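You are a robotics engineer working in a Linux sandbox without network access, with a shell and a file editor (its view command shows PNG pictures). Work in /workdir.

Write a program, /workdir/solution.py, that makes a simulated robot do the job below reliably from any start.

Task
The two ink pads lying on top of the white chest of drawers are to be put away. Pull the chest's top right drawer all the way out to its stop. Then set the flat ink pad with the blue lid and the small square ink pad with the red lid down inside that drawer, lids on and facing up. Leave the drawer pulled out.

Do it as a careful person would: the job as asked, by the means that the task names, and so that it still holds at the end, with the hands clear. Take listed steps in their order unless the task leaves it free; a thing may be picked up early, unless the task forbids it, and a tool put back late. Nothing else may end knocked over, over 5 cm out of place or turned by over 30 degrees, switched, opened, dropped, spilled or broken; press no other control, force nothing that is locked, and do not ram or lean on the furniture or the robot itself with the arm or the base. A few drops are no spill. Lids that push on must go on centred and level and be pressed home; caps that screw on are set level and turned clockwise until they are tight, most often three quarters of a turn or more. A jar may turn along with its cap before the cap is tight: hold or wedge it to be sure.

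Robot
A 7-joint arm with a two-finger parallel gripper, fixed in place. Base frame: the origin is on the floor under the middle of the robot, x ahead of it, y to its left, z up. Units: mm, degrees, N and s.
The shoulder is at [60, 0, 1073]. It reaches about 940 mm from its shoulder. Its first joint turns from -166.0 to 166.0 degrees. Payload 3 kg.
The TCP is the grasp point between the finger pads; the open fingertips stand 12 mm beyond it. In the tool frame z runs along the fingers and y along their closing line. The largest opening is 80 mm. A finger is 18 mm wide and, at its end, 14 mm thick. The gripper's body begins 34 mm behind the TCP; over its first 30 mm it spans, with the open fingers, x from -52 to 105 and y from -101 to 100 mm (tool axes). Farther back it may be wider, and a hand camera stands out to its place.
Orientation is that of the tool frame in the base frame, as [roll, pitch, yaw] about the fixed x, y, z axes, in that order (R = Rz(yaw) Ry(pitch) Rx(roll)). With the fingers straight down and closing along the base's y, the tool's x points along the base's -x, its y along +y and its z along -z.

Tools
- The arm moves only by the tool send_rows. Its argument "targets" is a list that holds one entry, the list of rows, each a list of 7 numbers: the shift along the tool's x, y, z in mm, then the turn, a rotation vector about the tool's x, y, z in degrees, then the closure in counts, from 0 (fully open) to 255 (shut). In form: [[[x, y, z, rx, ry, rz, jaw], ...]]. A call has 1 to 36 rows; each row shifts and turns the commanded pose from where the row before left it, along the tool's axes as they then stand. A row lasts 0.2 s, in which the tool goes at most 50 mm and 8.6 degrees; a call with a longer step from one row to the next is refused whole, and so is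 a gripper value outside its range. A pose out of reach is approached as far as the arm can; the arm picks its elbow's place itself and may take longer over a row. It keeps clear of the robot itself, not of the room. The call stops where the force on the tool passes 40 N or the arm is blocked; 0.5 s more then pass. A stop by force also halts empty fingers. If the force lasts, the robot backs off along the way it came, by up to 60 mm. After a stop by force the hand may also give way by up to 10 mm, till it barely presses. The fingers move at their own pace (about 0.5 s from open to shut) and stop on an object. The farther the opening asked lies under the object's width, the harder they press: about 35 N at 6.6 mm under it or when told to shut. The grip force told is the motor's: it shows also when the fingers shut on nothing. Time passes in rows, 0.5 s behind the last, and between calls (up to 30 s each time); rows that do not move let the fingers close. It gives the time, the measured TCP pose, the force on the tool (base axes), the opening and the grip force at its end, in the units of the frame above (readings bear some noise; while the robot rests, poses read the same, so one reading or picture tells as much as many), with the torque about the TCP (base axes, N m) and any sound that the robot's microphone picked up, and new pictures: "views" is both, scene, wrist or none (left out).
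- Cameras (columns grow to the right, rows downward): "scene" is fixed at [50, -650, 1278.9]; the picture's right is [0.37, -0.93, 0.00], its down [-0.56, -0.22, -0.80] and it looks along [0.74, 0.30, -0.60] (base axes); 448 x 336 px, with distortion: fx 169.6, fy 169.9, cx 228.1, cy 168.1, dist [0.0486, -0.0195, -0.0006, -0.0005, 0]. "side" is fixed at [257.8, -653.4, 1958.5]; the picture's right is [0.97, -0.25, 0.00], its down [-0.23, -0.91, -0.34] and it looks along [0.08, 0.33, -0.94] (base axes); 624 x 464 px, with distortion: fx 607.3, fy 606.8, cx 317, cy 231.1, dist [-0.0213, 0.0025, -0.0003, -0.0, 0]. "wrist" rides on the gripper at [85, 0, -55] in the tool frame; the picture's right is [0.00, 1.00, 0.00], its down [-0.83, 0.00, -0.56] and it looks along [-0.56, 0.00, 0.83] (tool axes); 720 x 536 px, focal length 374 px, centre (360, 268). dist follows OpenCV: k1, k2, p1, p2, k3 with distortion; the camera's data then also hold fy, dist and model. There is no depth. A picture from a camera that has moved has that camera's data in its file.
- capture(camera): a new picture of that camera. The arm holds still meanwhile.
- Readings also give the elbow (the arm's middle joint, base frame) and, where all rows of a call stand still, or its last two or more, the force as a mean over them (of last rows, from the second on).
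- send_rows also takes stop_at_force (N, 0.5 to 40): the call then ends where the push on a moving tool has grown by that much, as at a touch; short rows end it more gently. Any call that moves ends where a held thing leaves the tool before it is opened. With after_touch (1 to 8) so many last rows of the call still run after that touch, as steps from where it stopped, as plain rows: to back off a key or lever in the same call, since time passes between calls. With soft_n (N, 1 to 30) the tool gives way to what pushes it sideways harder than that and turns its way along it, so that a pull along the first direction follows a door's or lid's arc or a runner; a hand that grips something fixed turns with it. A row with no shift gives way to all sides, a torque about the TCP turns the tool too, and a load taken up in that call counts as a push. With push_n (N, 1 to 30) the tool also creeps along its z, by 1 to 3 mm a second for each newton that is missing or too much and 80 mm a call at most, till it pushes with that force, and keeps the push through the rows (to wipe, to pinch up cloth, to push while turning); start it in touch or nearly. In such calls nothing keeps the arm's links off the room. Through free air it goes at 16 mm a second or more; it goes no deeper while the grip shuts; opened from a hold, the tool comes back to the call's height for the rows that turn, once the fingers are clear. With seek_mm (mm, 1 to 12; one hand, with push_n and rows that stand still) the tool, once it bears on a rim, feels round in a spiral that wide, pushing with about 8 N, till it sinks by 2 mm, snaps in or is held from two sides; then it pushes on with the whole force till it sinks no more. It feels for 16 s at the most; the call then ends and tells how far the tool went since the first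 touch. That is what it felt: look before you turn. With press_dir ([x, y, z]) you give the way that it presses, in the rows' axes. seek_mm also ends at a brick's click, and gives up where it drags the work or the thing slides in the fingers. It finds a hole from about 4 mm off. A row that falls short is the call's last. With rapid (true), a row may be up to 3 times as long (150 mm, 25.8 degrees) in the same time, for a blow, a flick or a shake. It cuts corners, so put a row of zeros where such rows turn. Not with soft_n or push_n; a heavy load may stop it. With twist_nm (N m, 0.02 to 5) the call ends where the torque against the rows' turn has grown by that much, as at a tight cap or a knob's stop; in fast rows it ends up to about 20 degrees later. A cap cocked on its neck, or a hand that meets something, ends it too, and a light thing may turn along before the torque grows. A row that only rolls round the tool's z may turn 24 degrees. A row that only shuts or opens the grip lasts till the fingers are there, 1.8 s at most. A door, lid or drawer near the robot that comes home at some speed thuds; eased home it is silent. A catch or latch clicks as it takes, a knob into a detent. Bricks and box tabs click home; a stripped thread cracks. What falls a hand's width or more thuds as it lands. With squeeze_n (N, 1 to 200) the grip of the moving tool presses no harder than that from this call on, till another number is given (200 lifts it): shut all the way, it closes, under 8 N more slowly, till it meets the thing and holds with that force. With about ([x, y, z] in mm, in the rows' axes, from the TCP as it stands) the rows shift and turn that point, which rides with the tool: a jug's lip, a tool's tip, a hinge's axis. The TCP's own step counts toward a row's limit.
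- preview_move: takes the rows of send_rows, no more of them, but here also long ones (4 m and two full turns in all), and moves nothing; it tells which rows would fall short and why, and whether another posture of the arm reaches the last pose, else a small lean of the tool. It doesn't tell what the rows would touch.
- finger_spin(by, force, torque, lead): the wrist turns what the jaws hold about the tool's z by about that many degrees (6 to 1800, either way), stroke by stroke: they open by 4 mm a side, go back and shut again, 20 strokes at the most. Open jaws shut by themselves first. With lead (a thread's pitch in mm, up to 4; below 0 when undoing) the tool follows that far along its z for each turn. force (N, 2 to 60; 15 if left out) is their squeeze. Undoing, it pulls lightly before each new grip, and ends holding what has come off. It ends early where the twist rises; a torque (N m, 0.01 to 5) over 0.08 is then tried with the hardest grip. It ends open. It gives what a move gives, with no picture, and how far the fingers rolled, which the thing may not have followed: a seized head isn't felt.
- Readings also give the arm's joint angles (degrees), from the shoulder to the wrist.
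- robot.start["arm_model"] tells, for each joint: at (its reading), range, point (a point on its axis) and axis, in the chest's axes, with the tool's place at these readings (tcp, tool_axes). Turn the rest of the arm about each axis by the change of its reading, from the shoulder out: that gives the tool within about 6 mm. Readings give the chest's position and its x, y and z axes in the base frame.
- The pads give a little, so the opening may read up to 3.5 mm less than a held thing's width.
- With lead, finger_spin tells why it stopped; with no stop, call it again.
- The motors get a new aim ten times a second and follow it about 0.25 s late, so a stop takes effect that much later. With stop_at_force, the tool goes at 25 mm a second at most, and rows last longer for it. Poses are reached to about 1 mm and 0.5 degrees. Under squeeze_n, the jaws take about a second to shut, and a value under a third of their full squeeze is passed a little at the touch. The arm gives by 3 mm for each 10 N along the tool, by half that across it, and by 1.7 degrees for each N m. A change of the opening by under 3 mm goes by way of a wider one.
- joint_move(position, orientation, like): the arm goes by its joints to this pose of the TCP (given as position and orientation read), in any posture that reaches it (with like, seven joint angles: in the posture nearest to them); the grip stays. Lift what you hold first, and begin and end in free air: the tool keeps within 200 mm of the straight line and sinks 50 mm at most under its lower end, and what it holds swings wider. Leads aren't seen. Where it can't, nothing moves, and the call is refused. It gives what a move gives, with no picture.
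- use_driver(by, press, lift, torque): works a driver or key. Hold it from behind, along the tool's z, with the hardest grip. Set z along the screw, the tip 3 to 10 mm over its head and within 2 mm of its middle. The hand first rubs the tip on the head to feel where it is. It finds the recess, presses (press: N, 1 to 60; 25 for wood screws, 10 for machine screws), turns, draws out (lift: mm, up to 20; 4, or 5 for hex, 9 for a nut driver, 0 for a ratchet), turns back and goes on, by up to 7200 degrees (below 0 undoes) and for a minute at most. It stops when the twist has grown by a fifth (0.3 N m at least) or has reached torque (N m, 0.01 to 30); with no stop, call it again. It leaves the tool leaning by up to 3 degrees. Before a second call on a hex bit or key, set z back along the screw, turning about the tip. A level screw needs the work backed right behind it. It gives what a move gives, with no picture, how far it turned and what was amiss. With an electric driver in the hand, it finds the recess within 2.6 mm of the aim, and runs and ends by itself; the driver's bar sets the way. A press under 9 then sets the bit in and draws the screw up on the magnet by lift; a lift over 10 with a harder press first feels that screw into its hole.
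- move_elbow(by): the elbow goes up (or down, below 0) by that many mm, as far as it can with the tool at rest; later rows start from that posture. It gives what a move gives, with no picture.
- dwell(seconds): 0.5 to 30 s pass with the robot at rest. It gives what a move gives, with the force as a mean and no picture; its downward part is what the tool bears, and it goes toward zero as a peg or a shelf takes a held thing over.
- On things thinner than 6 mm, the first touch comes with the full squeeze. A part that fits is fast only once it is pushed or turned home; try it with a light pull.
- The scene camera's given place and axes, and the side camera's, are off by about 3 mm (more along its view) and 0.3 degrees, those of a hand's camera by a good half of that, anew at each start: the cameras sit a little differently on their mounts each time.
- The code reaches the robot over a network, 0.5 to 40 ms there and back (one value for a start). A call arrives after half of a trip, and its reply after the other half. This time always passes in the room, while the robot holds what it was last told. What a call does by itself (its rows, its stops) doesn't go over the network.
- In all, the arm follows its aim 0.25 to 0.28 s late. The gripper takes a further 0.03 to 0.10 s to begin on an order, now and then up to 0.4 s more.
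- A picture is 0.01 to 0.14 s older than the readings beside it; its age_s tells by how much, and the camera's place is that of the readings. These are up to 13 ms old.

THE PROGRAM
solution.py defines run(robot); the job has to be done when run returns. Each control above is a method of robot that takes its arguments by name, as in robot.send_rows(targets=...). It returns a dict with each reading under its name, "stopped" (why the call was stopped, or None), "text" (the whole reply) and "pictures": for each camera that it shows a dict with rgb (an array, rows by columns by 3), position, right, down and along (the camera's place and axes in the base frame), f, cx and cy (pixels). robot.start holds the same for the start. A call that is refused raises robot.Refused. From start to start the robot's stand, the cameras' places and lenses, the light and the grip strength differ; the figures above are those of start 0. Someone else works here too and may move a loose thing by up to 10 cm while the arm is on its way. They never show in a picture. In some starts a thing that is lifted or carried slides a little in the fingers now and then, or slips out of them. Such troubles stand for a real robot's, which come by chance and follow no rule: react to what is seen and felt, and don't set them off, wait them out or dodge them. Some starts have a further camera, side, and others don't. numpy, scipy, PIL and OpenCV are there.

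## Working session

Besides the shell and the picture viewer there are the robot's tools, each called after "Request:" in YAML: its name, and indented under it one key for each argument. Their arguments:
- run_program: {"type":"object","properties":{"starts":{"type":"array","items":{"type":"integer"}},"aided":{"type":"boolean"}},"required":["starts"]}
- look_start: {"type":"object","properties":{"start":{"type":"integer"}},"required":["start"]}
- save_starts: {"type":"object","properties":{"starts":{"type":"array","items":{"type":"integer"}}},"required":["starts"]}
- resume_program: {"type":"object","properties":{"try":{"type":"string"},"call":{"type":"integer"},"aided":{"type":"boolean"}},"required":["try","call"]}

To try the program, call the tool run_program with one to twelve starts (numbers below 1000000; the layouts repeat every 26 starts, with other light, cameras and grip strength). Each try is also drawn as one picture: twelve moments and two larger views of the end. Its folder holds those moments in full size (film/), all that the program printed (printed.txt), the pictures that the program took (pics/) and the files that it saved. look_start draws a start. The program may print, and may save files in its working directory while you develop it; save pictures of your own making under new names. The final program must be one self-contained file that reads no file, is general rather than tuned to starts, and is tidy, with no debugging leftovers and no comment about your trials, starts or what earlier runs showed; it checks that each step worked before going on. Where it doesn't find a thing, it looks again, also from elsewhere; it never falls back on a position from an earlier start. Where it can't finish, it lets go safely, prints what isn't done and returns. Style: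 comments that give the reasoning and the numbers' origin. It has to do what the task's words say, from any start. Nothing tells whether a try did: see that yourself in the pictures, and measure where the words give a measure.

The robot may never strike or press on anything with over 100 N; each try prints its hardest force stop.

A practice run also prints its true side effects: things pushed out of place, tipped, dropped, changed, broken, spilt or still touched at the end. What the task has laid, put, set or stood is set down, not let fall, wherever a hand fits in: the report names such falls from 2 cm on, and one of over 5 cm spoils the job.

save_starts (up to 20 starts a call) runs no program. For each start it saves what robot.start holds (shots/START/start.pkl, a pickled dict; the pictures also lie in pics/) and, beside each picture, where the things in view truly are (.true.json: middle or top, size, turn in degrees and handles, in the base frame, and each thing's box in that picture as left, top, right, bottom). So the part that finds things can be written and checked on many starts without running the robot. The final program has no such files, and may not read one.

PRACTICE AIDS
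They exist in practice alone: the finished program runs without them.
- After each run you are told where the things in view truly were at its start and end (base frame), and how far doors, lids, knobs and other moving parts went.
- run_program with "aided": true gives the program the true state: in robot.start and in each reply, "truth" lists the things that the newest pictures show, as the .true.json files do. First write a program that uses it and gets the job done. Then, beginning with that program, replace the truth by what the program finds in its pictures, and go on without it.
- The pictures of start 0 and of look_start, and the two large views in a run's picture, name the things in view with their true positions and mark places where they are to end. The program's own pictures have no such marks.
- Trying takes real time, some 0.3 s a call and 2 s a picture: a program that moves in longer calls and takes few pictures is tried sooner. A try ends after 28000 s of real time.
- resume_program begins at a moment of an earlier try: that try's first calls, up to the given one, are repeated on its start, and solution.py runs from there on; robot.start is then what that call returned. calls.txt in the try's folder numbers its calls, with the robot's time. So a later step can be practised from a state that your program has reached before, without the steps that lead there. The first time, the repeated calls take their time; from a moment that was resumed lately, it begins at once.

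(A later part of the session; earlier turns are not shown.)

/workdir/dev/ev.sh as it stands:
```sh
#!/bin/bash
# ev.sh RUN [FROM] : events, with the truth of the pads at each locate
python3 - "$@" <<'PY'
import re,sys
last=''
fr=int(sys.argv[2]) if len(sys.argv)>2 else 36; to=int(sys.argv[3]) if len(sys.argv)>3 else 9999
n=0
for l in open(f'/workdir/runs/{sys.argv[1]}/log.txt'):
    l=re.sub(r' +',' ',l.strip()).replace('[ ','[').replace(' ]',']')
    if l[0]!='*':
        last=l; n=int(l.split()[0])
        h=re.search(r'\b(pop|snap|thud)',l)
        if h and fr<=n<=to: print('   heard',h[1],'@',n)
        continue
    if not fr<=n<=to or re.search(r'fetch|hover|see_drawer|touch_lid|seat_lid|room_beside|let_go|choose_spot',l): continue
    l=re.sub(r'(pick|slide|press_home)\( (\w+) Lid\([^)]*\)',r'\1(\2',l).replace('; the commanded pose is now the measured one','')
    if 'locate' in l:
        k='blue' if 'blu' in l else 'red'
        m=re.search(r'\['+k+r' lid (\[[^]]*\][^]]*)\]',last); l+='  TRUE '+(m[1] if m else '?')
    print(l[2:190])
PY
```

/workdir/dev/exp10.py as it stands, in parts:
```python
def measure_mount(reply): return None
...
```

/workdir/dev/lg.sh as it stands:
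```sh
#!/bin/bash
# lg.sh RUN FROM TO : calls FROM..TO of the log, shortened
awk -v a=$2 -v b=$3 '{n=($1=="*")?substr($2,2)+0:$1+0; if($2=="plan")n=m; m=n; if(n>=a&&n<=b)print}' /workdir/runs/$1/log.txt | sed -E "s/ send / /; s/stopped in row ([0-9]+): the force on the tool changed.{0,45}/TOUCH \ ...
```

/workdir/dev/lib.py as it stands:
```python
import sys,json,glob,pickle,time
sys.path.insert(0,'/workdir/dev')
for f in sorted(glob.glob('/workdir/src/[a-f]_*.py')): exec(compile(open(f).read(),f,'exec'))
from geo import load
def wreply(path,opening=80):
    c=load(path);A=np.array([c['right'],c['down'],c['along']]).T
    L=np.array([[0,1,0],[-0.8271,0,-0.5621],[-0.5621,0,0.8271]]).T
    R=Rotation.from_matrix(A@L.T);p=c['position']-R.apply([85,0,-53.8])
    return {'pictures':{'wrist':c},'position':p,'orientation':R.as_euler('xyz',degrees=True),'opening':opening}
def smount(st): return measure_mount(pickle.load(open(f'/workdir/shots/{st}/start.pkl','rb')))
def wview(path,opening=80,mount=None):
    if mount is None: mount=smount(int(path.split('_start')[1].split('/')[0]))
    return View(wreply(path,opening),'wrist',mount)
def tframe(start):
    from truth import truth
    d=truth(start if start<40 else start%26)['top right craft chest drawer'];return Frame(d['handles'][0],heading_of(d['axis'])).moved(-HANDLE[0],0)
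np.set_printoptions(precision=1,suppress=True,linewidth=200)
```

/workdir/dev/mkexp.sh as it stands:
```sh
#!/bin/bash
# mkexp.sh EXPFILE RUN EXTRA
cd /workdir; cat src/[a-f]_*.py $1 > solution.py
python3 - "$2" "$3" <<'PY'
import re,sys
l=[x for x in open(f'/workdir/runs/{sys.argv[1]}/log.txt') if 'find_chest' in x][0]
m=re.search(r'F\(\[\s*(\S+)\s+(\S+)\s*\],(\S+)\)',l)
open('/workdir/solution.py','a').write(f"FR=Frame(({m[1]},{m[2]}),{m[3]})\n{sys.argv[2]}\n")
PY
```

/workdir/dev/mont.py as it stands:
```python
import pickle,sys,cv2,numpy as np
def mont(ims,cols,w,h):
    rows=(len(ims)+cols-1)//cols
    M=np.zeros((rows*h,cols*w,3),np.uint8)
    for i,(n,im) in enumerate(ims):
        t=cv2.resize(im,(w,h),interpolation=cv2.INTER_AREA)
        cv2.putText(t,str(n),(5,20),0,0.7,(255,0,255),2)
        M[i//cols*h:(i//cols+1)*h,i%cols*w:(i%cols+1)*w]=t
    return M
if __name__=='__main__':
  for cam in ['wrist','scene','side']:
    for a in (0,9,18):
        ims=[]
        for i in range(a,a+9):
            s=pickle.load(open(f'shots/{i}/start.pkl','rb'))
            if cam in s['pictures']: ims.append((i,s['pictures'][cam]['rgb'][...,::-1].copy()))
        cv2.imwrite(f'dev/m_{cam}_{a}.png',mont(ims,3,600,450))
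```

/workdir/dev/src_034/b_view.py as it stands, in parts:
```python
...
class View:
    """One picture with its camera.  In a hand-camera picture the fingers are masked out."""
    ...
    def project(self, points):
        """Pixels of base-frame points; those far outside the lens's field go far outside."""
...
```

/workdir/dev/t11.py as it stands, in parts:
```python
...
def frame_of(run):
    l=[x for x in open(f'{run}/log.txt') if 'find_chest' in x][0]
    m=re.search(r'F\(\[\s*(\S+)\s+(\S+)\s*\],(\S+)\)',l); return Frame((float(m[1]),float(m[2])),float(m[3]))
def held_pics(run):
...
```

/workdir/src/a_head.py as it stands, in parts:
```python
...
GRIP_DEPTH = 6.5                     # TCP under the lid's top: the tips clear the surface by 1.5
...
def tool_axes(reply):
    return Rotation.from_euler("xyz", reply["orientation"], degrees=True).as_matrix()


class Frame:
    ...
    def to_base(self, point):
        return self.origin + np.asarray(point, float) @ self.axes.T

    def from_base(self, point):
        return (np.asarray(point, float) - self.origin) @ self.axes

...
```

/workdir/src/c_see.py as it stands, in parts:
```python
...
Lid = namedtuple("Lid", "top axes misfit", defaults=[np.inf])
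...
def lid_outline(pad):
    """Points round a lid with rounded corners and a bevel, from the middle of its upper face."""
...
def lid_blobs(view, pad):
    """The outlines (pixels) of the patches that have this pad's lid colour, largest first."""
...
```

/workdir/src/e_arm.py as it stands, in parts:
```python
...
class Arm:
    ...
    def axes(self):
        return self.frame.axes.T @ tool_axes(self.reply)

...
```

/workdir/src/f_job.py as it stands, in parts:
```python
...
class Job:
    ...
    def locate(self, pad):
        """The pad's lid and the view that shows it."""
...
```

```bash
cd /workdir; cat > dev/t12.py <<'EOF'
import sys; A=sys.argv[1:]; __name__='x'
exec(open('/workdir/dev/t11.py').read())
from mont import mont
ims=[]
for a in A:
    run,n=a.split(':'); run='runs/'+run
    fr=frame_of(run); mount=measure_mount(wreply(f'{run}/pics/000_wrist.png',80.2))
    for pic,op,pad,was in held_pics(run):
        if pic[-13:-10]!=n: continue
        r=wreply(pic,op); view=View(r,'wrist',mount)
        im=view.rgb[...,::-1].copy()
        for b in lid_blobs(view,pad): cv2.polylines(im,[b],True,(0,255,0),1)
        cv2.drawContours(im,cv2.findContours(1-view.clear,cv2.RETR_LIST,cv2.CHAIN_APPROX_NONE)[0],-1,(0,255,255),1)
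        point=fr.from_base(r['position']); axes=fr.axes.T@tool_axes(r)
        lid=Lid(point-axes@[pad.offset,0,GRIP_DEPTH],axes*[1,-1,-1])
        px=view.project(fr.to_base(lid.top+lid_outline(pad)@lid.axes.T))
        cv2.polylines(im,[cv2.convexHull(px.astype(np.int32))],True,(255,0,255),1)
        ims.append((a,im))
cv2.imwrite('dev/v.png',mont(ims,2,640,476))
EOF
python3 dev/t12.py 047_start2710:078 047_start2710:133 047_start2003:130 047_start2003:137
```

```text
(no output)
```

View /workdir/dev/v.png

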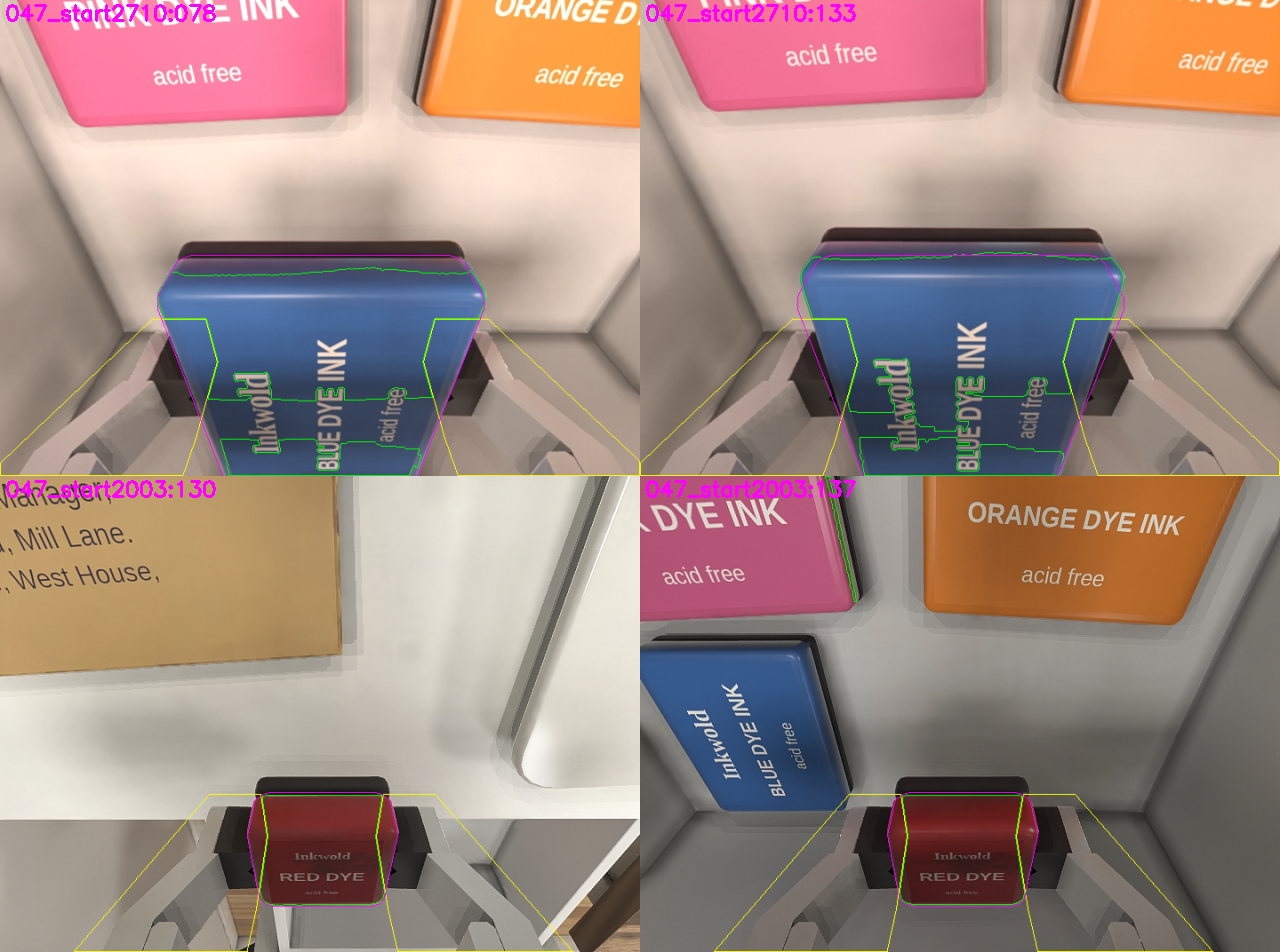

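```bash
cd /workdir; python3 - <<'EOF'
import glob,re,os
seen=set(); n=0; starts=set()
for d in sorted(glob.glob('runs/0*_start*')):
    b=int(d[5:8])
    if b<15 or b in (41,42,43,44,45,46): continue
    if os.path.exists(d+'/printed.txt'):
        starts.add(d.split('start')[1])
    if not os.path.exists(d+'/log.txt'):
        p=open(d+'/printed.txt').read() if os.path.exists(d+'/printed.txt') else ''
        for l in p.split('\n'):
            if 'left the tool' in l: print(d[5:],'(no log)',l[:70])
        continue
    L=open(d+'/log.txt').read().split('\n')
    for i,l in enumerate(L):
        if l[:1].isdigit() and 'left the tool' in l:
            p=re.search(r' p(\[.*?\])',l)[1]
            nxt=[x for x in L[i:i+40] if 'locate(' in x]
            print(d[5:],re.sub(' +',' ',p),'thud' if 'thud' in l else '','pop' if ' pop' in l else '',re.sub(' +',' ',nxt[0])[:90] if nxt else '')
print(len(starts))
EOF
grep -h "slippage.*->" runs/0[2-4]*/log.txt | sed 's/.*-> //' | tr -d '[]' | awk '{x=$1<0?-$1:$1; z=$2<0?-$2:$2; if(x>3||z>3)print}' | sort -u | tr '\n' ';'
```

```text
015_start18 [ -56.8 -105.3 913.6]   * @56 locate( blu) -> (Lid([ -49.6 -236.1 880. ],129.8,tilt 0.0) )
015_start23 [ -49.3 -366.9 914.2]   * @65 locate( blu) -> (Lid([ -50.1 -375. 880. ],89.6,tilt 0.0) )
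015_start23 [-53.9 24.2 912.5]   * @119 locate( red) -> (Lid([-55.1 -9.3 900.2],89.7,tilt 0.0) )
016_start18 [ -50.4 -247. 912.7]   * @21 locate( blu) -> (Lid([ -35.1 -236.7 885.3],132.1,tilt 9.4) )
021_start100 (no log) Trying again: a move was stopped: stopped in row 2: the held thing lef
021_start105 (no log) Trying again: a move was stopped: stopped in row 7: the held thing lef
034_start1122 (no log) Trying again: a move was stopped: stopped in row 2: the held thing lef
034_start1122 (no log) Trying again: a move was stopped: stopped in row 2: the held thing lef
034_start919 (no log) Trying again: a move was stopped: stopped in row 10: the held thing le
040_start2 [-44.4 22.7 913.5]   * @96 locate( red) -> (Lid([-44.4 -57.5 880. ],90.0,tilt 0.0) )
040_start919 [-45.7 22.7 914.6]   * @112 locate( red) -> (Lid([-10.5 -6.7 880. ],90.2,tilt 0.0) )
047_start2205 [-17.9 -49.4 916.9]   * @113 locate( red) -> (Lid([-48.9 -83.7 880. ],0.9,tilt 0.0) )
047_start2609 [ -24.4 -280. 914. ]   * @67 locate( blu) -> (Lid([ -23.8 -286.9 880. ],88.7,tilt 0.0) )
047_start2609 [ -46.4 -147.5 913.6]   * @85 locate( blu) -> (Lid([ -36. -213.6 886.2],120.5,tilt 10.3) )
047_start3119 [ 61. -23.1 915.9] thud  * @90 locate( blu) !! the blue ink pad was not found lying lid up
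64
 0. 40.; 0.3 39.6; 1.1 40.7; 4.9 35.9; 6.7 29.5; 9.4 38.2;-0.2 32.7;-75.3  -3. ;-76.2  -3.6;-79.3  -0.8;3.6 0.7;3.6 1.8;3.7 1.7;
```

```bash
cd /workdir; for d in runs/047_start*; do grep -H "stopped in row" $d/log.txt | grep -v "changed by as much\|left the tool" | cut -c1-330; done; grep -n "passed 40\|limit" runs/047_start2811/log.txt | head; dev/lg.sh 047_start2811 36 140 | grep -n "F\[" | awk -F'F\\[' '{split($2,a,/[],]/); if (a[1]^2+a[2]^2+a[3]^2>100) print}' | cut -c1-200
```

```text
runs/047_start2811/log.txt:18 send 1  t33.3 p[ 23.1  -1.1 750.3] F[-0.3, -0.1, -0.4] op 11.7 q[ 37  51  -6 112 135  72 -70] e[ 382    7 1209] stopped in row 1: the force on the tool passed its limit at 40 N (the readings are from af 
21:18 send 1  t33.3 p[ 23.1  -1.1 750.3] F[-0.3, -0.1, -0.4] op 11.7 q[ 37  51  -6 112 135  72 -70] e[ 382    7 1209] stopped in row 1: the force on the tool passed its limit at 40 N (the readings are from af 
71:85 4 {'push_n': 20.0} t152.3 p[235.1 21.5 730.3] F[-0.2, -2.1, 18.9] op 80.1 q[ 7 33 21 140 -50 13 -152] e[ 471 82 1296] 
130:127 4 {'push_n': 20.0} t220.0 p[211. 25.7 730.9] F[-1.1, -1.5, 17.3] op 0.0 q[ 7 35 22 136 -48 16 -153] e[ 461 84 1292] 
```

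```bash
cd /workdir; dev/lg.sh 047_start2811 10 24; for d in runs/047_start*; do grep -A3 -m1 "stop_at_force': 8" $d/log.txt | cut -c1-110 | sed 's/ q\[.*//' | tr -s ' ' | tr '\n' '|'; echo; done
```

```text
10 3 t20.9 p[140.4 1.4 951.8] F[0.1, 0.2, 0.4] op 80.1 q[ 56 7 -16 128 2 45 -6] e[ 551 -42 1374] 
11 18 t25.1 p[113.7 27.9 898.3] F[0.0, -0.1, 0.2] op 80.1 q[ 34 21 -10 138 126 72 -66] e[ 489 9 1338] 
12 4 t26.4 p[ 69.5 24.8 759.8] F[0.0, -1.4, -0.1] op 80.1 q[ 34 47 -8 121 131 77 -72] e[ 396 25 1227] 
13 1 t27.1 p[ 66.4 25.1 757. ] F[1.8, -0.5, 0.1] op 80.1 q[ 34 47 -8 120 132 77 -72] e[ 393 23 1226] 
14 11 feel8 t29.9 p[ 22.5 -0.1 749.9] F[0.8, -0.1, -0.5] op 80.1 q[ 36 51 -5 112 135 72 -70] e[ 381 13 1204] 
15 1 t30.6 p[ 23.8 -1.7 750. ] F[0.1, -0.3, -0.1] op 80.1 q[ 36 51 -5 113 135 72 -70] e[ 380 14 1209] 
16 1 t31.4 p[ 22.7 -1.1 751. ] F[-0.3, 0.4, 0.2] op 80.1 q[ 36 51 -5 112 134 72 -70] e[ 380 14 1209] 
17 1 t32.5 p[ 22.8 -0.9 751. ] F[-0.7, -0.3, 0.1] op 20.5 q[ 37 51 -6 112 135 72 -70] e[ 382 7 1209] 
18 1 t33.3 p[ 23.1 -1.1 750.3] F[-0.3, -0.1, -0.4] op 11.7 q[ 37 51 -6 112 135 72 -70] e[ 382 7 1209] stopped in row 1: the force on the tool passed its limit at 40 N (the readings are from af 
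19 1 t34.3 p[ 23.2 -1.2 750.3] F[0.0, 0.0, -0.3] op 11.7 q[ 37 51 -6 112 135 72 -70] e[ 382 7 1209] 
20 29 feel30 t40.6 p[162.5 -1.1 750.3] F[1.8, 2.3, 0.1] op 11.7 q[ 34 43 -8 136 132 84 -80] e[ 401 25 1249] 
21 1 t41.8 p[163.5 -1.3 749.9] F[-0.6, -0.6, 0.2] op 79.8 q[ 34 43 -8 136 132 84 -80] e[ 405 27 1250] 
22 2 t42.9 p[192.9 16.2 757.5] F[-0.4, -0.6, -0.3] op 79.8 q[ 32 41 -10 140 128 87 -81] e[ 419 39 1261] 
23 5 t44.4 p[205. 18.9 949.1] F[-0.9, 0.5, -1.0] op 79.8 q[ 32 2 -12 156 120 69 -65] e[ 590 -5 1387] 
* @23 pull_handle() -> None travel 139.3
24 18 t48.5 p[ 208.2 0.7 1038.1] F[0.9, 0.8, -1.0] op 79.8 q[ 38 -4 3 127 -1 70 -4] e[ 612 -36 1392] 
14 send 11 {'stop_at_force': 8} t29.8 p[ 22.9 -1.1 750.3] F[0.3, 0.3, 0.1] op 79.9|15 send 1 t30.6 p[ 22.4 -0.4 749.6] F[0.7, 0.8, 0.3] op 79.9|16 send 1 t31.7 p[ 22.4 -0.3 749.8] F[0.1, 1.2, -0.1] op 20.3|17 send 1 t32.6 p[ 22.4 -0.3 750.1] F[-0.3, -0.5, 0.7] op 11.6|
13 send 11 {'stop_at_force': 8} t31.9 p[ 23. -0.4 750.2] F[0.8, 0.3, -0.5] op 79.9|14 send 1 t32.6 p[ 22.2 -0.9 749.5] F[-0.4, 0.1, 0.2] op 79.9|15 send 1 t33.6 p[ 22.2 -0.9 749.6] F[0.0, -0.5, -0.2] op 19.6|16 send 1 t34.5 p[ 22.2 -1. 749.9] F[-0.2, 0.7, 2.2] op 11.9|
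14 send 11 {'stop_at_force': 8} t33.4 p[ 23.1 0.2 748.8] F[-0.2, -0.3, 0.5] op 80.0|15 send 1 t34.2 p[ 23.1 -1.3 750.9] F[0.9, -1.0, 0.1] op 80.0|16 send 1 t35.3 p[ 23.1 -1.1 750.9] F[-0.8, 0.2, 0.4] op 19.9|17 send 1 t36.3 p[ 23.3 -1.2 750.4] F[-1.5, 0.1, 0.2] op 11.9|
14 send 11 {'stop_at_force': 8} t32.2 p[ 24. -3. 749.7] F[0.7, -0.2, -0.2] op 80.0|15 send 1 t33.0 p[ 22.6 -0.5 749.8] F[1.0, 0.1, 0.3] op 80.0|16 send 1 t34.1 p[ 22.6 -0.6 749.7] F[-0.4, -0.4, 0.3] op 20.4|17 send 1 t35.1 p[ 22.5 -0.6 750.3] F[0.2, -0.6, 0.0] op 12.0|
14 send 11 {'stop_at_force': 8} t31.0 p[ 22.1 -1. 750.7] F[0.2, -0.3, 0.5] op 79.6|15 send 1 t31.7 p[ 21.9 -1. 750.9] F[-0.4, 0.1, -0.3] op 79.6|16 send 1 t32.5 p[ 23. -1.9 749.7] F[-0.6, 0.1, 0.0] op 79.6|17 send 1 t33.2 p[ 23. -1. 750.8] F[0.4, 0.0, 0.5] op 79.6|
14 send 11 {'stop_at_force': 8} t30.7 p[ 21.6 -1. 748.9] F[-0.1, 0.1, -0.6] op 79.8|15 send 1 t31.5 p[ 22.7 -1.6 750.1] F[-0.3, -0.2, 1.0] op 79.8|16 send 1 t32.4 p[ 22.8 -1.4 750. ] F[0.2, 0.7, -0.3] op 20.2|17 send 1 t33.3 p[ 22.8 -1.4 750. ] F[0.9, 0.7, 0.6] op 11.8|
13 send 11 {'stop_at_force': 8} t29.0 p[ 22.7 -1.4 750.3] F[0.5, -0.4, 0.4] op 79.7|14 send 1 t29.7 p[ 22.8 -1.3 750.6] F[0.2, 0.4, 0.3] op 79.7|15 send 1 t30.8 p[ 22.7 -1.2 750.6] F[-0.3, 0.5, 0.4] op 20.6|16 send 1 t31.8 p[ 23. -1.2 750.3] F[-0.4, -1.2, -0.5] op 11.9|
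14 send 11 {'stop_at_force': 8} t29.9 p[ 22.5 0.4 751.1] F[0.4, -0.1, 0.3] op 79.8|15 send 1 t30.6 p[ 22.3 -1.3 750. ] F[0.5, -0.3, 0.2] op 79.8|16 send 1 t31.6 p[ 22.4 -1.2 750. ] F[1.4, 0.8, 0.5] op 20.1|17 send 1 t32.5 p[ 22.4 -1.2 750.2] F[-0.7, -0.2, 1.0] op 12.0|
14 send 11 {'stop_at_force': 8} t29.9 p[ 22.5 -0.1 749.9] F[0.8, -0.1, -0.5] op 80.1|15 send 1 t30.6 p[ 23.8 -1.7 750. ] F[0.1, -0.3, -0.1] op 80.1|16 send 1 t31.4 p[ 22.7 -1.1 751. ] F[-0.3, 0.4, 0.2] op 80.1|17 send 1 t32.5 p[ 22.8 -0.9 751. ] F[-0.7, -0.3, 0.1] op 20.5|
13 send 11 {'stop_at_force': 8} t28.7 p[ 21.8 -1.9 751.4] F[1.0, 0.1, 0.8] op 80.2|14 send 1 t29.4 p[ 23.2 -0.8 748.9] F[1.1, 0.1, -0.9] op 80.2|15 send 1 t30.1 p[ 22.4 -0.3 751.5] F[-0.2, 0.2, -0.3] op 80.2|16 send 1 t30.9 p[ 23.1 -1.1 750.4] F[-0.1, 0.5, 0.4] op 80.2|
14 send 11 {'stop_at_force': 8} t32.9 p[ 23.3 0.7 747.7] F[0.0, 0.0, 0.0] op 79.9|15 send 1 t33.6 p[ 22.6 1.1 750.6] F[0.0, 0.1, 0.0] op 79.9|16 send 1 t34.5 p[ 22.6 1. 750.6] F[-0.3, 0.2, -1.3] op 20.2|17 send 1 t35.4 p[ 22.6 1.3 750. ] F[-0.7, -0.9, -0.7] op 12.0|
13 send 11 {'stop_at_force': 8} t31.7 p[ 23.6 -0.7 750.4] F[0.5, 0.4, -0.8] op 79.9|14 send 1 t32.5 p[ 22.8 -1.3 750.3] F[0.1, -0.2, 0.3] op 79.9|15 send 1 t33.6 p[ 22.7 -1.2 750.3] F[-0.2, -0.3, -0.3] op 20.2|16 send 1 t34.5 p[ 22.8 -1.2 750.2] F[-0.7, -0.5, 0.0] op 11.8|
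```

```bash
cd /workdir; dev/ev.sh 047_start2306 36 200; grep -n " pop" runs/047_start2306/log.txt | cut -c1-200; grep -l " pop" runs/0[2-4]*/log.txt
```

```text
@37 locate( blu) -> (Lid([-55.9 -375.4 880.],90.1,tilt 0.0) )  TRUE ?
plan -> (90.1 ())
@46 pick(blu 90.1) -> None
@48 slippage( blu) -> [-1.4 1.]
@53 slippage( blu) -> [-1.8 0.9]
@55 carry( blu [236. -24.]) -> None
@60 locate( blu) -> (Lid([235.6 -23.4 719.],0.1,tilt 0.0) )  TRUE ?
@67 press_home(blu (0.0 -52.0)) -> None
@72 locate( blu) -> (Lid([235.5 -71.9 719.],0.2,tilt 0.0) )  TRUE ?
@72 put_away( blu) -> True
@76 locate( red) -> (Lid([-54.7 -105.2 880.],0.4,tilt 0.0) )  TRUE ?
plan -> (180.4 ())
   heard pop @ 86
@86 pick(red 180.4) !! the lid of the red ink pad came loose in the grip
@92 locate( red) -> (Lid([-54.9 -110.8 880.],179.8,tilt 0.0) )  TRUE ?
plan -> (179.8 ())
   heard snap @ 98
@98 slide(red ()) -> None
@103 locate( red) -> (Lid([-57. -109.9 880.],89.9,tilt 0.0) )  TRUE ?
plan -> (179.9 ())
@112 pick(red 179.9) -> None
@114 slippage( red) -> [0. 0.]
@120 slippage( red) -> [0. 0.]
@122 carry( red [216. 24.]) -> None
@126 locate( red) -> (Lid([217.2 28.4 719.],89.5,tilt 0.0) )  TRUE ?
@132 press_home(red (0.0 0.0)) -> None
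@138 locate( red) -> (Lid([216. 28.9 719.],89.6,tilt 0.0) )  TRUE ?
@138 put_away( red) -> True
@141 check() -> ()
117:86 send 1  t171.7 p[ -54.1 -105.4  874.1] F[-0.6, 0.1, 0.1] op 37.6 q[ -10   34   13  102  -10   46 -172] e[ 364  -58 1289]  pop
runs/020_start30/log.txt
runs/033_start30/log.txt
runs/039_start919/log.txt
runs/047_start2306/log.txt
```

```bash
cd /workdir; dev/lg.sh 047_start2306 79 87; for r in 020_start30 039_start919; do grep -B6 -m1 " pop" runs/$r/log.txt | cut -c1-170| tr -s ' '; echo; done
```

```text
79 1 look t156.7 p[ 210.8 0. 1040. ] F[0.6, 0.4, 0.2] op 79.9 q[-14 -16 2 138 -2 70 -10] e[ 609 -87 1402] 
* @79 see_drawer() -> ( 344.0)
* @79 choose_spot( red Lid([ -54.7 -105.2 880. ],0.4,tilt 0.0) 1) -> [216. 24.]
80 25 t162.9 p[ -55.2 -104.3 925.1] F[0.3, -0.2, -0.1] op 79.9 q[ -12 29 15 101 -10 51 -173] e[ 380 -61 1307] 
81 1 look t163.7 p[ -55. -104.1 925.4] F[-0.3, 0.7, -0.4] op 79.9 q[ -12 29 15 101 -9 51 -173] e[ 380 -61 1307] 
* @81 hover( red Lid([ -54.7 -105.2 880. ],0.4,tilt 0.0) [-0. -0. 0.] ) -> Lid([ -54.2 -105.1 880. ],0.4,tilt 0.0)
82 1 t165.0 p[ -55. -104.1 925.4] F[-0.1, 0.3, 0.0] op 53.9 q[ -12 29 15 101 -9 51 -173] e[ 380 -61 1307] 
83 2 t165.9 p[ -53.9 -105. 899.7] F[0.9, -0.2, -0.2] op 53.9 q[ -10 31 13 102 -9 48 -173] e[ 374 -64 1303] 
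84 16 {'stop_at_force': 3.0} t169.5 p[ -54. -105.3 872.4] F[-1.2, 0.2, 0.5] op 53.9 q[ -10 34 13 102 -10 46 -172] e[ 365 -61 1290] TOUCH 15 
85 1 t170.3 p[ -54.1 -105.4 873.6] F[0.2, 0.9, 0.3] op 53.9 q[ -10 34 13 102 -10 46 -172] e[ 364 -58 1289] 
86 1 t171.7 p[ -54.1 -105.4 874.1] F[-0.6, 0.1, 0.1] op 37.6 q[ -10 34 13 102 -10 46 -172] e[ 364 -58 1289] pop
* @86 pick( red Lid([ -54.7 -105.2 880. ],0.4,tilt 0.0) 180.4) !! the lid of the red ink pad came loose in the grip
* @86 fetch( red Lid([ -54.7 -105.2 880. ],0.4,tilt 0.0) 1) !! the lid of the red ink pad came loose in the grip
87 3 {'stop_at_force': 3.0} t172.8 p[ -54.2 -105.5 874.1] F[0.4, 0.0, 1.3] op 37.6 q[ -10 34 13 102 -10 46 -172] e[ 364 -58 1289] TOUCH 2 
44 send 1 t90.5 p[ -55.7 -364.6 925.8] F[1.0, 0.1, -0.3] op 80.1 q[-53 40 29 87 -22 58 -63] e[ 362 -181 1266] [blue [ -55.3 -374.2 867. ]] [red [ -53.5 -104. 8
45 send 2 t91.5 p[ -55.7 -367.7 897.6] F[0.3, -0.3, -0.1] op 80.1 q[-52 43 28 87 -23 56 -62] e[ 355 -184 1260] [blue [ -55.3 -374.2 867. ]] [red [ -53.5 -104. 
46 send 1 t92.2 p[ -54.4 -368.6 898.8] F[-1.4, -0.8, 0.0] op 80.1 q[-52 42 28 88 -23 56 -62] e[ 354 -186 1259] [blue [ -55.3 -374.2 867. ]] [red [ -53.5 -104. 
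47 send 1 t93.1 p[ -54.9 -367.5 899.8] F[-0.3, 0.4, 0.0] op 80.1 q[-52 42 28 88 -23 56 -62] e[ 354 -186 1259] [blue [ -55.3 -374.2 867. ]] [red [ -53.5 -104. 8
48 send 11 {'stop_at_force': 3.0} t96.0 p[ -55.3 -368.1 872.3] F[-0.2, 0.7, 0.0] op 80.1 q[-51 44 27 88 -23 53 -61] e[ 347 -184 1247] stopped in row 11: the force on
49 send 1 t96.7 p[ -55.3 -368.1 873.8] F[0.0, 0.1, -0.5] op 80.1 q[-51 44 27 88 -23 53 -62] e[ 349 -183 1249] [blue [ -55.3 -374.2 867. ]] [red [ -53.5 -104. 8
50 send 1 t98.2 p[ -55.4 -367.9 874.1] F[-0.6, -0.8, 0.4] op 68.0 q[-51 44 27 87 -23 54 -62] e[ 349 -183 1246] pop [blue [ -55.3 -374.2 867. ]] [red [ -53.5 -104.

94 send 1 {'views': 'wrist'} t178.3 p[ -55.3 -102.9 924.6] F[0.4, -0.5, 0.4] op 80.0 q[ 33 58 31 56 -27 72 -165] e[ 411 -18 1181] [blue [235.2 -69.2 707. ] 
* @94 hover( red Lid([ -55.9 -102.9 880. ],0.4,tilt 0.0) [-0. -0. 0.] ) -> Lid([ -55.8 -102.9 880. ],90.2,tilt 0.0)
95 send 1 t179.6 p[ -55.3 -102.9 924.7] F[0.2, -0.2, 0.5] op 54.0 q[ 33 58 31 56 -27 72 -165] e[ 411 -18 1181] [blue [235.2 -69.2 707. ] y-180 t0] [red [ -
96 send 2 t180.6 p[ -55.7 -102.2 899.2] F[-0.7, 0.0, -0.2] op 54.0 q[ 33 60 30 57 -28 70 -165] e[ 412 -17 1172] [blue [235.2 -69.2 707. ] y-180 t0] [red [ 
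97 send 11 {'stop_at_force': 3.0} t183.4 p[ -56. -103.1 872.4] F[0.0, -0.1, 0.5] op 54.0 q[ 33 62 30 57 -28 67 -165] e[ 407 -15 1161] stopped in row 11: the 
98 send 1 t184.2 p[ -56.5 -103.2 873.8] F[-0.3, -0.5, -0.3] op 54.0 q[ 33 62 30 57 -28 68 -165] e[ 405 -16 1161] [blue [235.2 -69.2 707. ] y-180 t0] [red [
99 send 1 t185.6 p[ -56.6 -103.2 874.1] F[0.1, 1.1, 0.3] op 37.3 q[ 33 62 30 57 -28 68 -165] e[ 405 -16 1161] pop [blue [235.2 -69.2 707. ] y-180 t0] [red [
```

```bash
cd /workdir; python3 - <<'EOF'
import glob,re,os
rows=[]
for d in sorted(glob.glob('runs/0[2-4]*_start*')):
    if not os.path.exists(d+'/log.txt'): continue
    L=open(d+'/log.txt').read().split('\n')
    for i,l in enumerate(L):
        m=re.match(r'\* @\d+ pick\( (\w+)',l)
        if not m: continue
        C=[x for x in L[max(0,i-6):i] if x[:1].isdigit()][-3:]
        P=[[float(v) for v in re.search(r' p\[(.*?)\]',x)[1].split()] for x in C]
        if len(P)<3 or P[-1][2]<850 or 'stop_at' not in C[0]: continue
        T=[float(re.search(r' t([\d.]+)',x)[1]) for x in C]
        rows.append((round(P[1][2]-P[0][2],1),d[5:],m[1],P[0][2],P[1][2],round(P[2][2]-P[1][2],1),round(T[2]-T[1],1),'POP' if ' pop' in C[2] else ''))
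for r in sorted(set(rows)): print(*r)
EOF
```

```text
0.7 046_start13 red 872.6 873.3 -0.1 1.5 
0.8 020_start28 blu 872.5 873.3 0.6 1.4 
0.8 020_start31 blu 872.4 873.2 0.0 1.5 
0.8 041_start11 red 872.5 873.3 0.0 1.4 
0.8 041_start8 blu 879.9 880.7 0.2 1.4 
0.8 046_start13 blu 872.4 873.2 0.3 1.4 
0.8 047_start2003 blu 872.5 873.3 0.1 1.5 
0.8 047_start2003 red 872.6 873.4 -0.1 1.5 
0.8 047_start2609 blu 872.4 873.2 0.0 1.4 
0.9 020_start27 blu 872.4 873.3 0.1 1.5 
0.9 020_start29 blu 872.6 873.5 1.0 1.5 
0.9 020_start30 red 872.4 873.3 0.1 1.5 
0.9 038_start100 red 872.3 873.2 0.0 0.9 
0.9 040_start14 blu 872.4 873.3 0.0 1.5 
0.9 046_start12 red 872.7 873.6 -0.1 0.9 
0.9 046_start9 blu 872.4 873.3 0.0 1.5 
0.9 047_start2407 red 872.4 873.3 0.0 1.4 
0.9 047_start2609 red 872.4 873.3 -0.1 1.6 
0.9 047_start2811 blu 872.4 873.3 0.0 1.4 
1.0 020_start30 blu 872.6 873.6 0.3 1.4 
1.0 020_start34 red 872.3 873.3 -0.1 1.4 
1.0 020_start44 blu 872.3 873.3 0.0 1.5 
1.0 030_start5 red 872.2 873.2 0.6 1.5 
1.0 035_start100 red 872.2 873.2 -0.3 0.9 
1.0 036_start100 red 872.4 873.4 0.0 1.4 
1.0 039_start919 blu 872.4 873.4 0.7 1.5 
1.0 040_start0 blu 872.3 873.3 0.0 1.4 
1.0 040_start2 red 872.4 873.4 1.0 1.5 
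1.0 040_start3 red 872.3 873.3 -0.1 1.0 
1.0 041_start11 blu 872.2 873.2 -0.1 1.5 
1.0 041_start8 blu 872.3 873.3 0.1 1.4 
1.0 046_start9 red 872.5 873.5 0.8 1.5 
1.0 047_start2104 red 872.4 873.4 0.0 0.9 
1.1 020_start27 red 872.4 873.5 0.0 1.5 
1.1 020_start32 blu 872.3 873.4 -0.1 1.4 
1.1 020_start32 red 872.4 873.5 0.3 0.9 
1.1 020_start34 blu 872.5 873.6 0.0 1.4 
1.1 020_start49 blu 872.3 873.4 0.0 1.4 
1.1 029_start5 red 872.3 873.4 -0.2 1.4 
1.1 039_start313 blu 872.2 873.3 0.0 1.4 
1.1 040_start919 red 872.4 873.5 0.1 1.4 
1.1 041_start10 red 872.5 873.6 0.0 0.9 
1.1 041_start11 blu 872.4 873.5 0.4 0.9 
1.1 041_start11 red 872.6 873.7 0.0 1.5 
1.1 046_start13 blu 872.3 873.4 0.0 1.4 
1.1 047_start2205 blu 872.1 873.2 0.0 1.4 
1.1 047_start2407 blu 872.5 873.6 0.1 0.9 
1.1 047_start2912 red 872.2 873.3 0.0 0.9 
1.2 020_start31 red 872.3 873.5 0.6 1.7 
1.2 023_start100 red 872.3 873.5 -0.1 1.4 
1.2 040_start2 red 872.4 873.6 -0.2 1.5 
1.2 040_start919 blu 872.2 873.4 0.0 1.4 
1.2 040_start919 red 872.4 873.6 -0.1 1.4 
1.2 041_start10 red 872.2 873.4 -0.1 1.5 
1.2 041_start11 blu 872.5 873.7 0.1 1.4 
1.2 041_start4 red 872.2 873.4 0.0 1.5 
1.2 046_start6 red 872.4 873.6 0.1 0.9 
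1.2 047_start2104 blu 872.2 873.4 0.0 0.9 
1.2 047_start2205 red 872.5 873.7 -0.1 1.0 
1.2 047_start2306 red 872.4 873.6 0.5 1.4 POP
1.2 047_start2609 blu 872.1 873.3 0.0 1.4 
1.2 047_start2710 blu 872.3 873.5 -0.1 1.0 
1.2 047_start3023 blu 872.2 873.4 0.0 0.9 
1.3 020_start44 red 872.4 873.7 -0.2 1.5 
1.3 040_start0 red 872.4 873.7 0.1 1.5 
1.3 040_start3 blu 872.3 873.6 0.5 1.4 
1.3 047_start2306 blu 872.4 873.7 0.0 1.5 
1.3 047_start2306 red 872.4 873.7 0.5 1.5 
1.3 047_start2508 blu 872.3 873.6 0.1 1.4 
1.3 047_start2508 red 872.3 873.6 -0.1 1.4 
1.4 020_start26 red 872.3 873.7 -0.2 1.4 
1.4 020_start28 red 872.3 873.7 0.1 1.5 
1.4 037_start100 red 872.6 874.0 0.1 0.9 
1.4 039_start919 red 872.4 873.8 0.3 1.4 POP
1.4 046_start12 blu 872.6 874.0 0.0 1.4 
1.5 020_start30 blu 872.3 873.8 0.3 1.5 POP
1.5 039_start919 red 872.3 873.8 0.3 1.4 
1.5 047_start2205 red 872.5 874.0 0.3 1.4 
1.7 047_start3119 red 872.6 874.3 0.0 1.4 
1.8 020_start29 red 872.4 874.2 0.1 1.5 
1.8 040_start14 red 872.4 874.2 0.2 1.4 
1.8 040_start7 red 872.3 874.1 0.5 1.5 
1.9 020_start26 blu 872.6 874.5 -0.1 1.5 
1.9 040_start7 blu 872.3 874.2 0.2 1.4 
1.9 046_start6 blu 872.5 874.4 0.0 1.5 
2.0 039_start313 red 872.4 874.4 -0.1 0.9 
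2.1 040_start2 blu 872.4 874.5 -0.1 1.9 
2.1 047_start3119 blu 872.4 874.5 0.0 0.9 
2.2 020_start30 blu 872.7 874.9 -0.1 0.9 POP
2.2 047_start2912 blu 872.4 874.6 -0.1 1.5 
2.3 023_start100 blu 872.3 874.6 -0.1 1.4 
2.3 041_start10 blu 872.4 874.7 -0.1 1.4 
2.3 047_start2811 red 872.3 874.6 0.1 1.5 
2.4 020_start49 red 872.3 874.7 0.0 1.3 
2.5 047_start3023 red 872.3 874.8 -0.7 1.4 
2.6 041_start8 red 872.2 874.8 -0.2 1.4 
2.7 041_start4 blu 872.4 875.1 -0.3 1.5 
```

```bash
cd /workdir; cat dev/mkexp2.sh; sed -n 83,87p runs/047_start2306/calls.txt; sed -n 97,99p runs/039_start919/calls.txt; sed -n 48,50p runs/020_start30/calls.txt; grep -n "squeeze" -r dev/*.py src/*.py | head
```

```text
#!/bin/bash
# mkexp2.sh EXPFILE RUN EXTRA : experiment with logging
cd /workdir; dev/mkexp.sh $1 $2 "$3"
python3 - $2 <<'PY'
import sys
exec(open('/workdir/dev/lib.py').read())
st=int(sys.argv[1].split('start')[1])
open('/workdir/solution.py','a').write(f"MOUNT=np.array({smount(st).tolist()})\nATTEMPTS=60\n"+open('/workdir/dev/tail.py').read())
PY
83 165.9 s send_rows
84 169.5 s send_rows
85 170.3 s send_rows
86 171.7 s send_rows
87 172.8 s send_rows
97 183.4 s send_rows
98 184.2 s send_rows
99 185.6 s send_rows
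48 96.0 s send_rows
49 96.7 s send_rows
50 98.2 s send_rows
```

```bash
cd /workdir; cat > solution.py <<'EOF'
def run(robot):
    def go(jaw, n=1, **k):
        r = robot.send_rows(targets=[[[0]*6+[jaw]]*n], **k)
        print(jaw, k, r['time'], r['position'], r['opening'], r['finger_force'], r.get('heard'), r['stopped'])
    go(255)
EOF
```

```text
(no output)
```

Request:
resume_program:
  try: "047_start2306"
  call: 85

```text
start 2306: the program ran to its end; ended at 172 s after 1 calls; force stops 0; side effects: ink red is still touched; ink red/cap is still touched; picture: runs/048_start2306/film.png
truly, at the start (base frame, mm): top right craft chest drawer middle [827.0, -84.0, 735.0], slid to 0.0 (shut 0.0, open 343.0); blue ink pad middle [722.0, 290.0, 867.0], turned -90.0 degrees; red ink cube middle [720.0, 20.0, 867.0], turned -90.0 degrees; gift box lid middle [575.0, -460.0, 816.0], turned -84.0 degrees; gift box middle [575.0, -460.0, 800.0], turned -84.0 degrees; green ink pad lid middle [400.0, -600.0, 794.0], turned -90.0 degrees; green ink pad middle [400.0, -600.0, 787.0], turned -90.0 degrees; spray button middle [580.0, -625.0, 892.0], slid to -0.0 (shut 0.0, open 6.0); kitchen scale tare button middle [737.0, -189.0, 879.0], slid to -0.0 (shut 0.0, open 2.0); stamp cleaner spray middle [580.0, -625.0, 830.0], turned -90.0 degrees
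truly, at the end (base frame, mm): top right craft chest drawer middle [484.0, -84.0, 735.0], slid to 343.0 (shut 0.0, open 343.0); blue ink pad middle [432.0, -12.0, 707.0], turned 0.0 degrees; top right craft chest drawer inside top [541.0, -84.0, 699.0], turned -90.0 degrees; red ink cube middle [720.0, 20.0, 867.0], turned -90.0 degrees; red ink cube lid middle [720.0, 20.0, 874.0], turned -90.0 degrees; bundle of envelopes middle [810.0, 130.0, 867.0], turned -86.0 degrees; kitchen scale middle [820.0, -130.0, 869.0], turned -87.0 degrees; brown ink pad lid middle [626.0, -22.0, 713.0], turned -90.0 degrees; brown ink pad middle [626.0, -22.0, 707.0], turned -90.0 degrees; kitchen scale tare button middle [737.0, -189.0, 879.0], slid to -0.0 (shut 0.0, open 2.0); purple ink pad lid middle [626.0, -144.0, 713.0], turned -87.0 degrees; pink ink pad lid middle [526.0, -22.0, 713.0], turned -87.0 degrees; pink ink pad middle [526.0, -22.0, 707.0], turned -87.0 degrees; orange ink pad lid middle [526.0, -144.0, 713.0], turned -93.0 degrees; art brush middle [980.0, 180.0, 865.0], turned -82.0 degrees; top left craft chest drawer middle [827.0, 284.0, 735.0], slid to 0.0 (shut 0.0, open 343.0)
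truly, parts that move: top right craft chest drawer slides from 0 (shut) to 343 (open) mm: 0 at the start, 0 to 343 on the way, 343 at the end; spray button slides from 0 (shut) to 6 (open) mm: -0 at the start, -0 to -0 on the way, -0 at the end; kitchen scale tare button slides from 0 (shut) to 2 (open) mm: -0 at the start, -0 to -0 on the way, -0 at the end; second right craft chest drawer slides from 0 (shut) to 343 (open) mm: 0 at the start, 0 to 0 on the way, 0 at the end; stamp press lid turns from 0 (shut) to 178 (open) degrees: -0 at the start, -0 to -0 on the way, -0 at the end; top left craft chest drawer slides from 0 (shut) to 343 (open) mm: 0 at the start, 0 to 0 on the way, 0 at the end; third right craft chest drawer slides from 0 (shut) to 343 (open) mm: 0 at the start, 0 to 0 on the way, 0 at the end; spray bottle trigger turns from 0 (shut) to 20 (open) degrees: -0 at the start, -0 to -0 on the way, -0 at the end
255 {} 172.2 [719.4, 19.8, 873.8] 37.7 34.4 None None
```

```bash
cd /workdir; cat > dev/exp11.py <<'EOF'
import numpy as np
def run(robot):
    st = {'r': robot.start}
    def go(rows, **k):
        st['r'] = r = robot.send_rows(targets=[rows], **k); return r
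    def rest(jaw, n=1, **k): return go([[0]*6+[jaw]]*n, **k)
    from scipy.spatial.transform import Rotation
    def to(p, jaw, n=1, **k):
        A = Rotation.from_euler('xyz', st['r']['orientation'], degrees=True).as_matrix()
        d = A.T @ (np.array(p) - st['r']['position']) / n
        return go([[*d.tolist(), 0, 0, 0, jaw]]*n, **k)
    home = np.array(robot.start['position']); OPEN = 83
    rng = np.random.default_rng(1)
    for mode in ['abrupt', 'gentle'] * 3:
        pops = stops = 0; t0 = st['r']['time']
        for i in range(30):
            to(home + [0, rng.uniform(-1.5, 1.5), rng.uniform(-0.3, 1.0)], OPEN)
            heard = ''
            if mode == 'gentle':
                r = rest(255, squeeze_n=7); heard += str(r.get('heard')); o1 = r['opening'], r['finger_force']
                r = rest(255, squeeze_n=200)
            else:
                r = rest(255); o1 = None
            heard += str(r.get('heard')); stops += bool(r['stopped'])
            if i == 0: print(mode, o1, r['opening'], r['finger_force'], r['time'] - t0)
            p = np.array(r['position'])
            r = rest(OPEN); heard += str(r.get('heard'))
            if 'pop' in heard:
                pops += 1; print('  pop', mode, i, p - home, heard)
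                to(p + [0, 0, 30], OPEN, 2); rest(255); to(p + [0, 0, 14], 255, 6, stop_at_force=3)
                r = rest(255, 4, push_n=25); print('  ', r.get('heard'))
                to(p + [0, 0, 30], 255, 2); rest(OPEN); to(p, OPEN, 8, stop_at_force=5)
        print(mode, 'pops', pops, 'stops', stops)
EOF
cp dev/exp11.py solution.py
```

```text
(no output)
```

Request:
resume_program:
  try: "047_start2306"
  call: 85

```text
start 2306: the program ran to its end; ended at 1052 s after 644 calls; force stops 4, the hardest at 56 N; side effects: none; picture: runs/049_start2306/film.png
truly, at the start (base frame, mm): top right craft chest drawer middle [827.0, -84.0, 735.0], slid to 0.0 (shut 0.0, open 343.0); blue ink pad middle [722.0, 290.0, 867.0], turned -90.0 degrees; red ink cube middle [720.0, 20.0, 867.0], turned -90.0 degrees; gift box lid middle [575.0, -460.0, 816.0], turned -84.0 degrees; gift box middle [575.0, -460.0, 800.0], turned -84.0 degrees; green ink pad lid middle [400.0, -600.0, 794.0], turned -90.0 degrees; green ink pad middle [400.0, -600.0, 787.0], turned -90.0 degrees; spray button middle [580.0, -625.0, 892.0], slid to -0.0 (shut 0.0, open 6.0); kitchen scale tare button middle [737.0, -189.0, 879.0], slid to -0.0 (shut 0.0, open 2.0); stamp cleaner spray middle [580.0, -625.0, 830.0], turned -90.0 degrees
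truly, at the end (base frame, mm): top right craft chest drawer middle [484.0, -84.0, 735.0], slid to 343.0 (shut 0.0, open 343.0); blue ink pad middle [432.0, -12.0, 707.0], turned 0.0 degrees; top right craft chest drawer inside top [541.0, -84.0, 699.0], turned -90.0 degrees; red ink cube middle [759.0, 32.0, 867.0], turned -116.0 degrees; red ink cube lid middle [759.0, 31.0, 874.0], turned -116.0 degrees; bundle of envelopes middle [825.0, 133.0, 867.0], turned -79.0 degrees; kitchen scale middle [820.0, -130.0, 869.0], turned -87.0 degrees; brown ink pad lid middle [626.0, -22.0, 713.0], turned -90.0 degrees; brown ink pad middle [626.0, -22.0, 707.0], turned -90.0 degrees; kitchen scale tare button middle [737.0, -189.0, 879.0], slid to -0.0 (shut 0.0, open 2.0); purple ink pad lid middle [626.0, -144.0, 713.0], turned -87.0 degrees; pink ink pad lid middle [526.0, -22.0, 713.0], turned -87.0 degrees; pink ink pad middle [526.0, -22.0, 707.0], turned -87.0 degrees; orange ink pad lid middle [526.0, -144.0, 713.0], turned -93.0 degrees; art brush middle [980.0, 180.0, 865.0], turned -82.0 degrees; top left craft chest drawer middle [827.0, 284.0, 735.0], slid to 0.0 (shut 0.0, open 343.0)
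truly, parts that move: top right craft chest drawer slides from 0 (shut) to 343 (open) mm: 0 at the start, 0 to 343 on the way, 343 at the end; spray button slides from 0 (shut) to 6 (open) mm: -0 at the start, -0 to -0 on the way, -0 at the end; kitchen scale tare button slides from 0 (shut) to 2 (open) mm: -0 at the start, -0 to -0 on the way, -0 at the end; top left craft chest drawer slides from 0 (shut) to 343 (open) mm: 0 at the start, 0 to 0 on the way, 0 at the end
abrupt None 37.5 33.6 2.9000000000000057
  pop abrupt 17 [-0.1  0.4  1.8] popsnap
   None
abrupt pops 1 stops 1
gentle (38.3, 9.2) 37.8 33.6 7.5
  pop gentle 3 [ 0.3 -1.1  0.6] popNonesnap
   None
gentle pops 1 stops 1
abrupt None 0.0 26.4 1.900000000000034
abrupt pops 0 stops 0
gentle (0.1, 0.0) 0.1 0.1 5.2000000000000455
gentle pops 0 stops 0
abrupt None 0.0 26.7 1.8999999999999773
abrupt pops 0 stops 0
gentle (0.0, 0.0) 0.0 0.0 5.2000000000000455
gentle pops 0 stops 0
```

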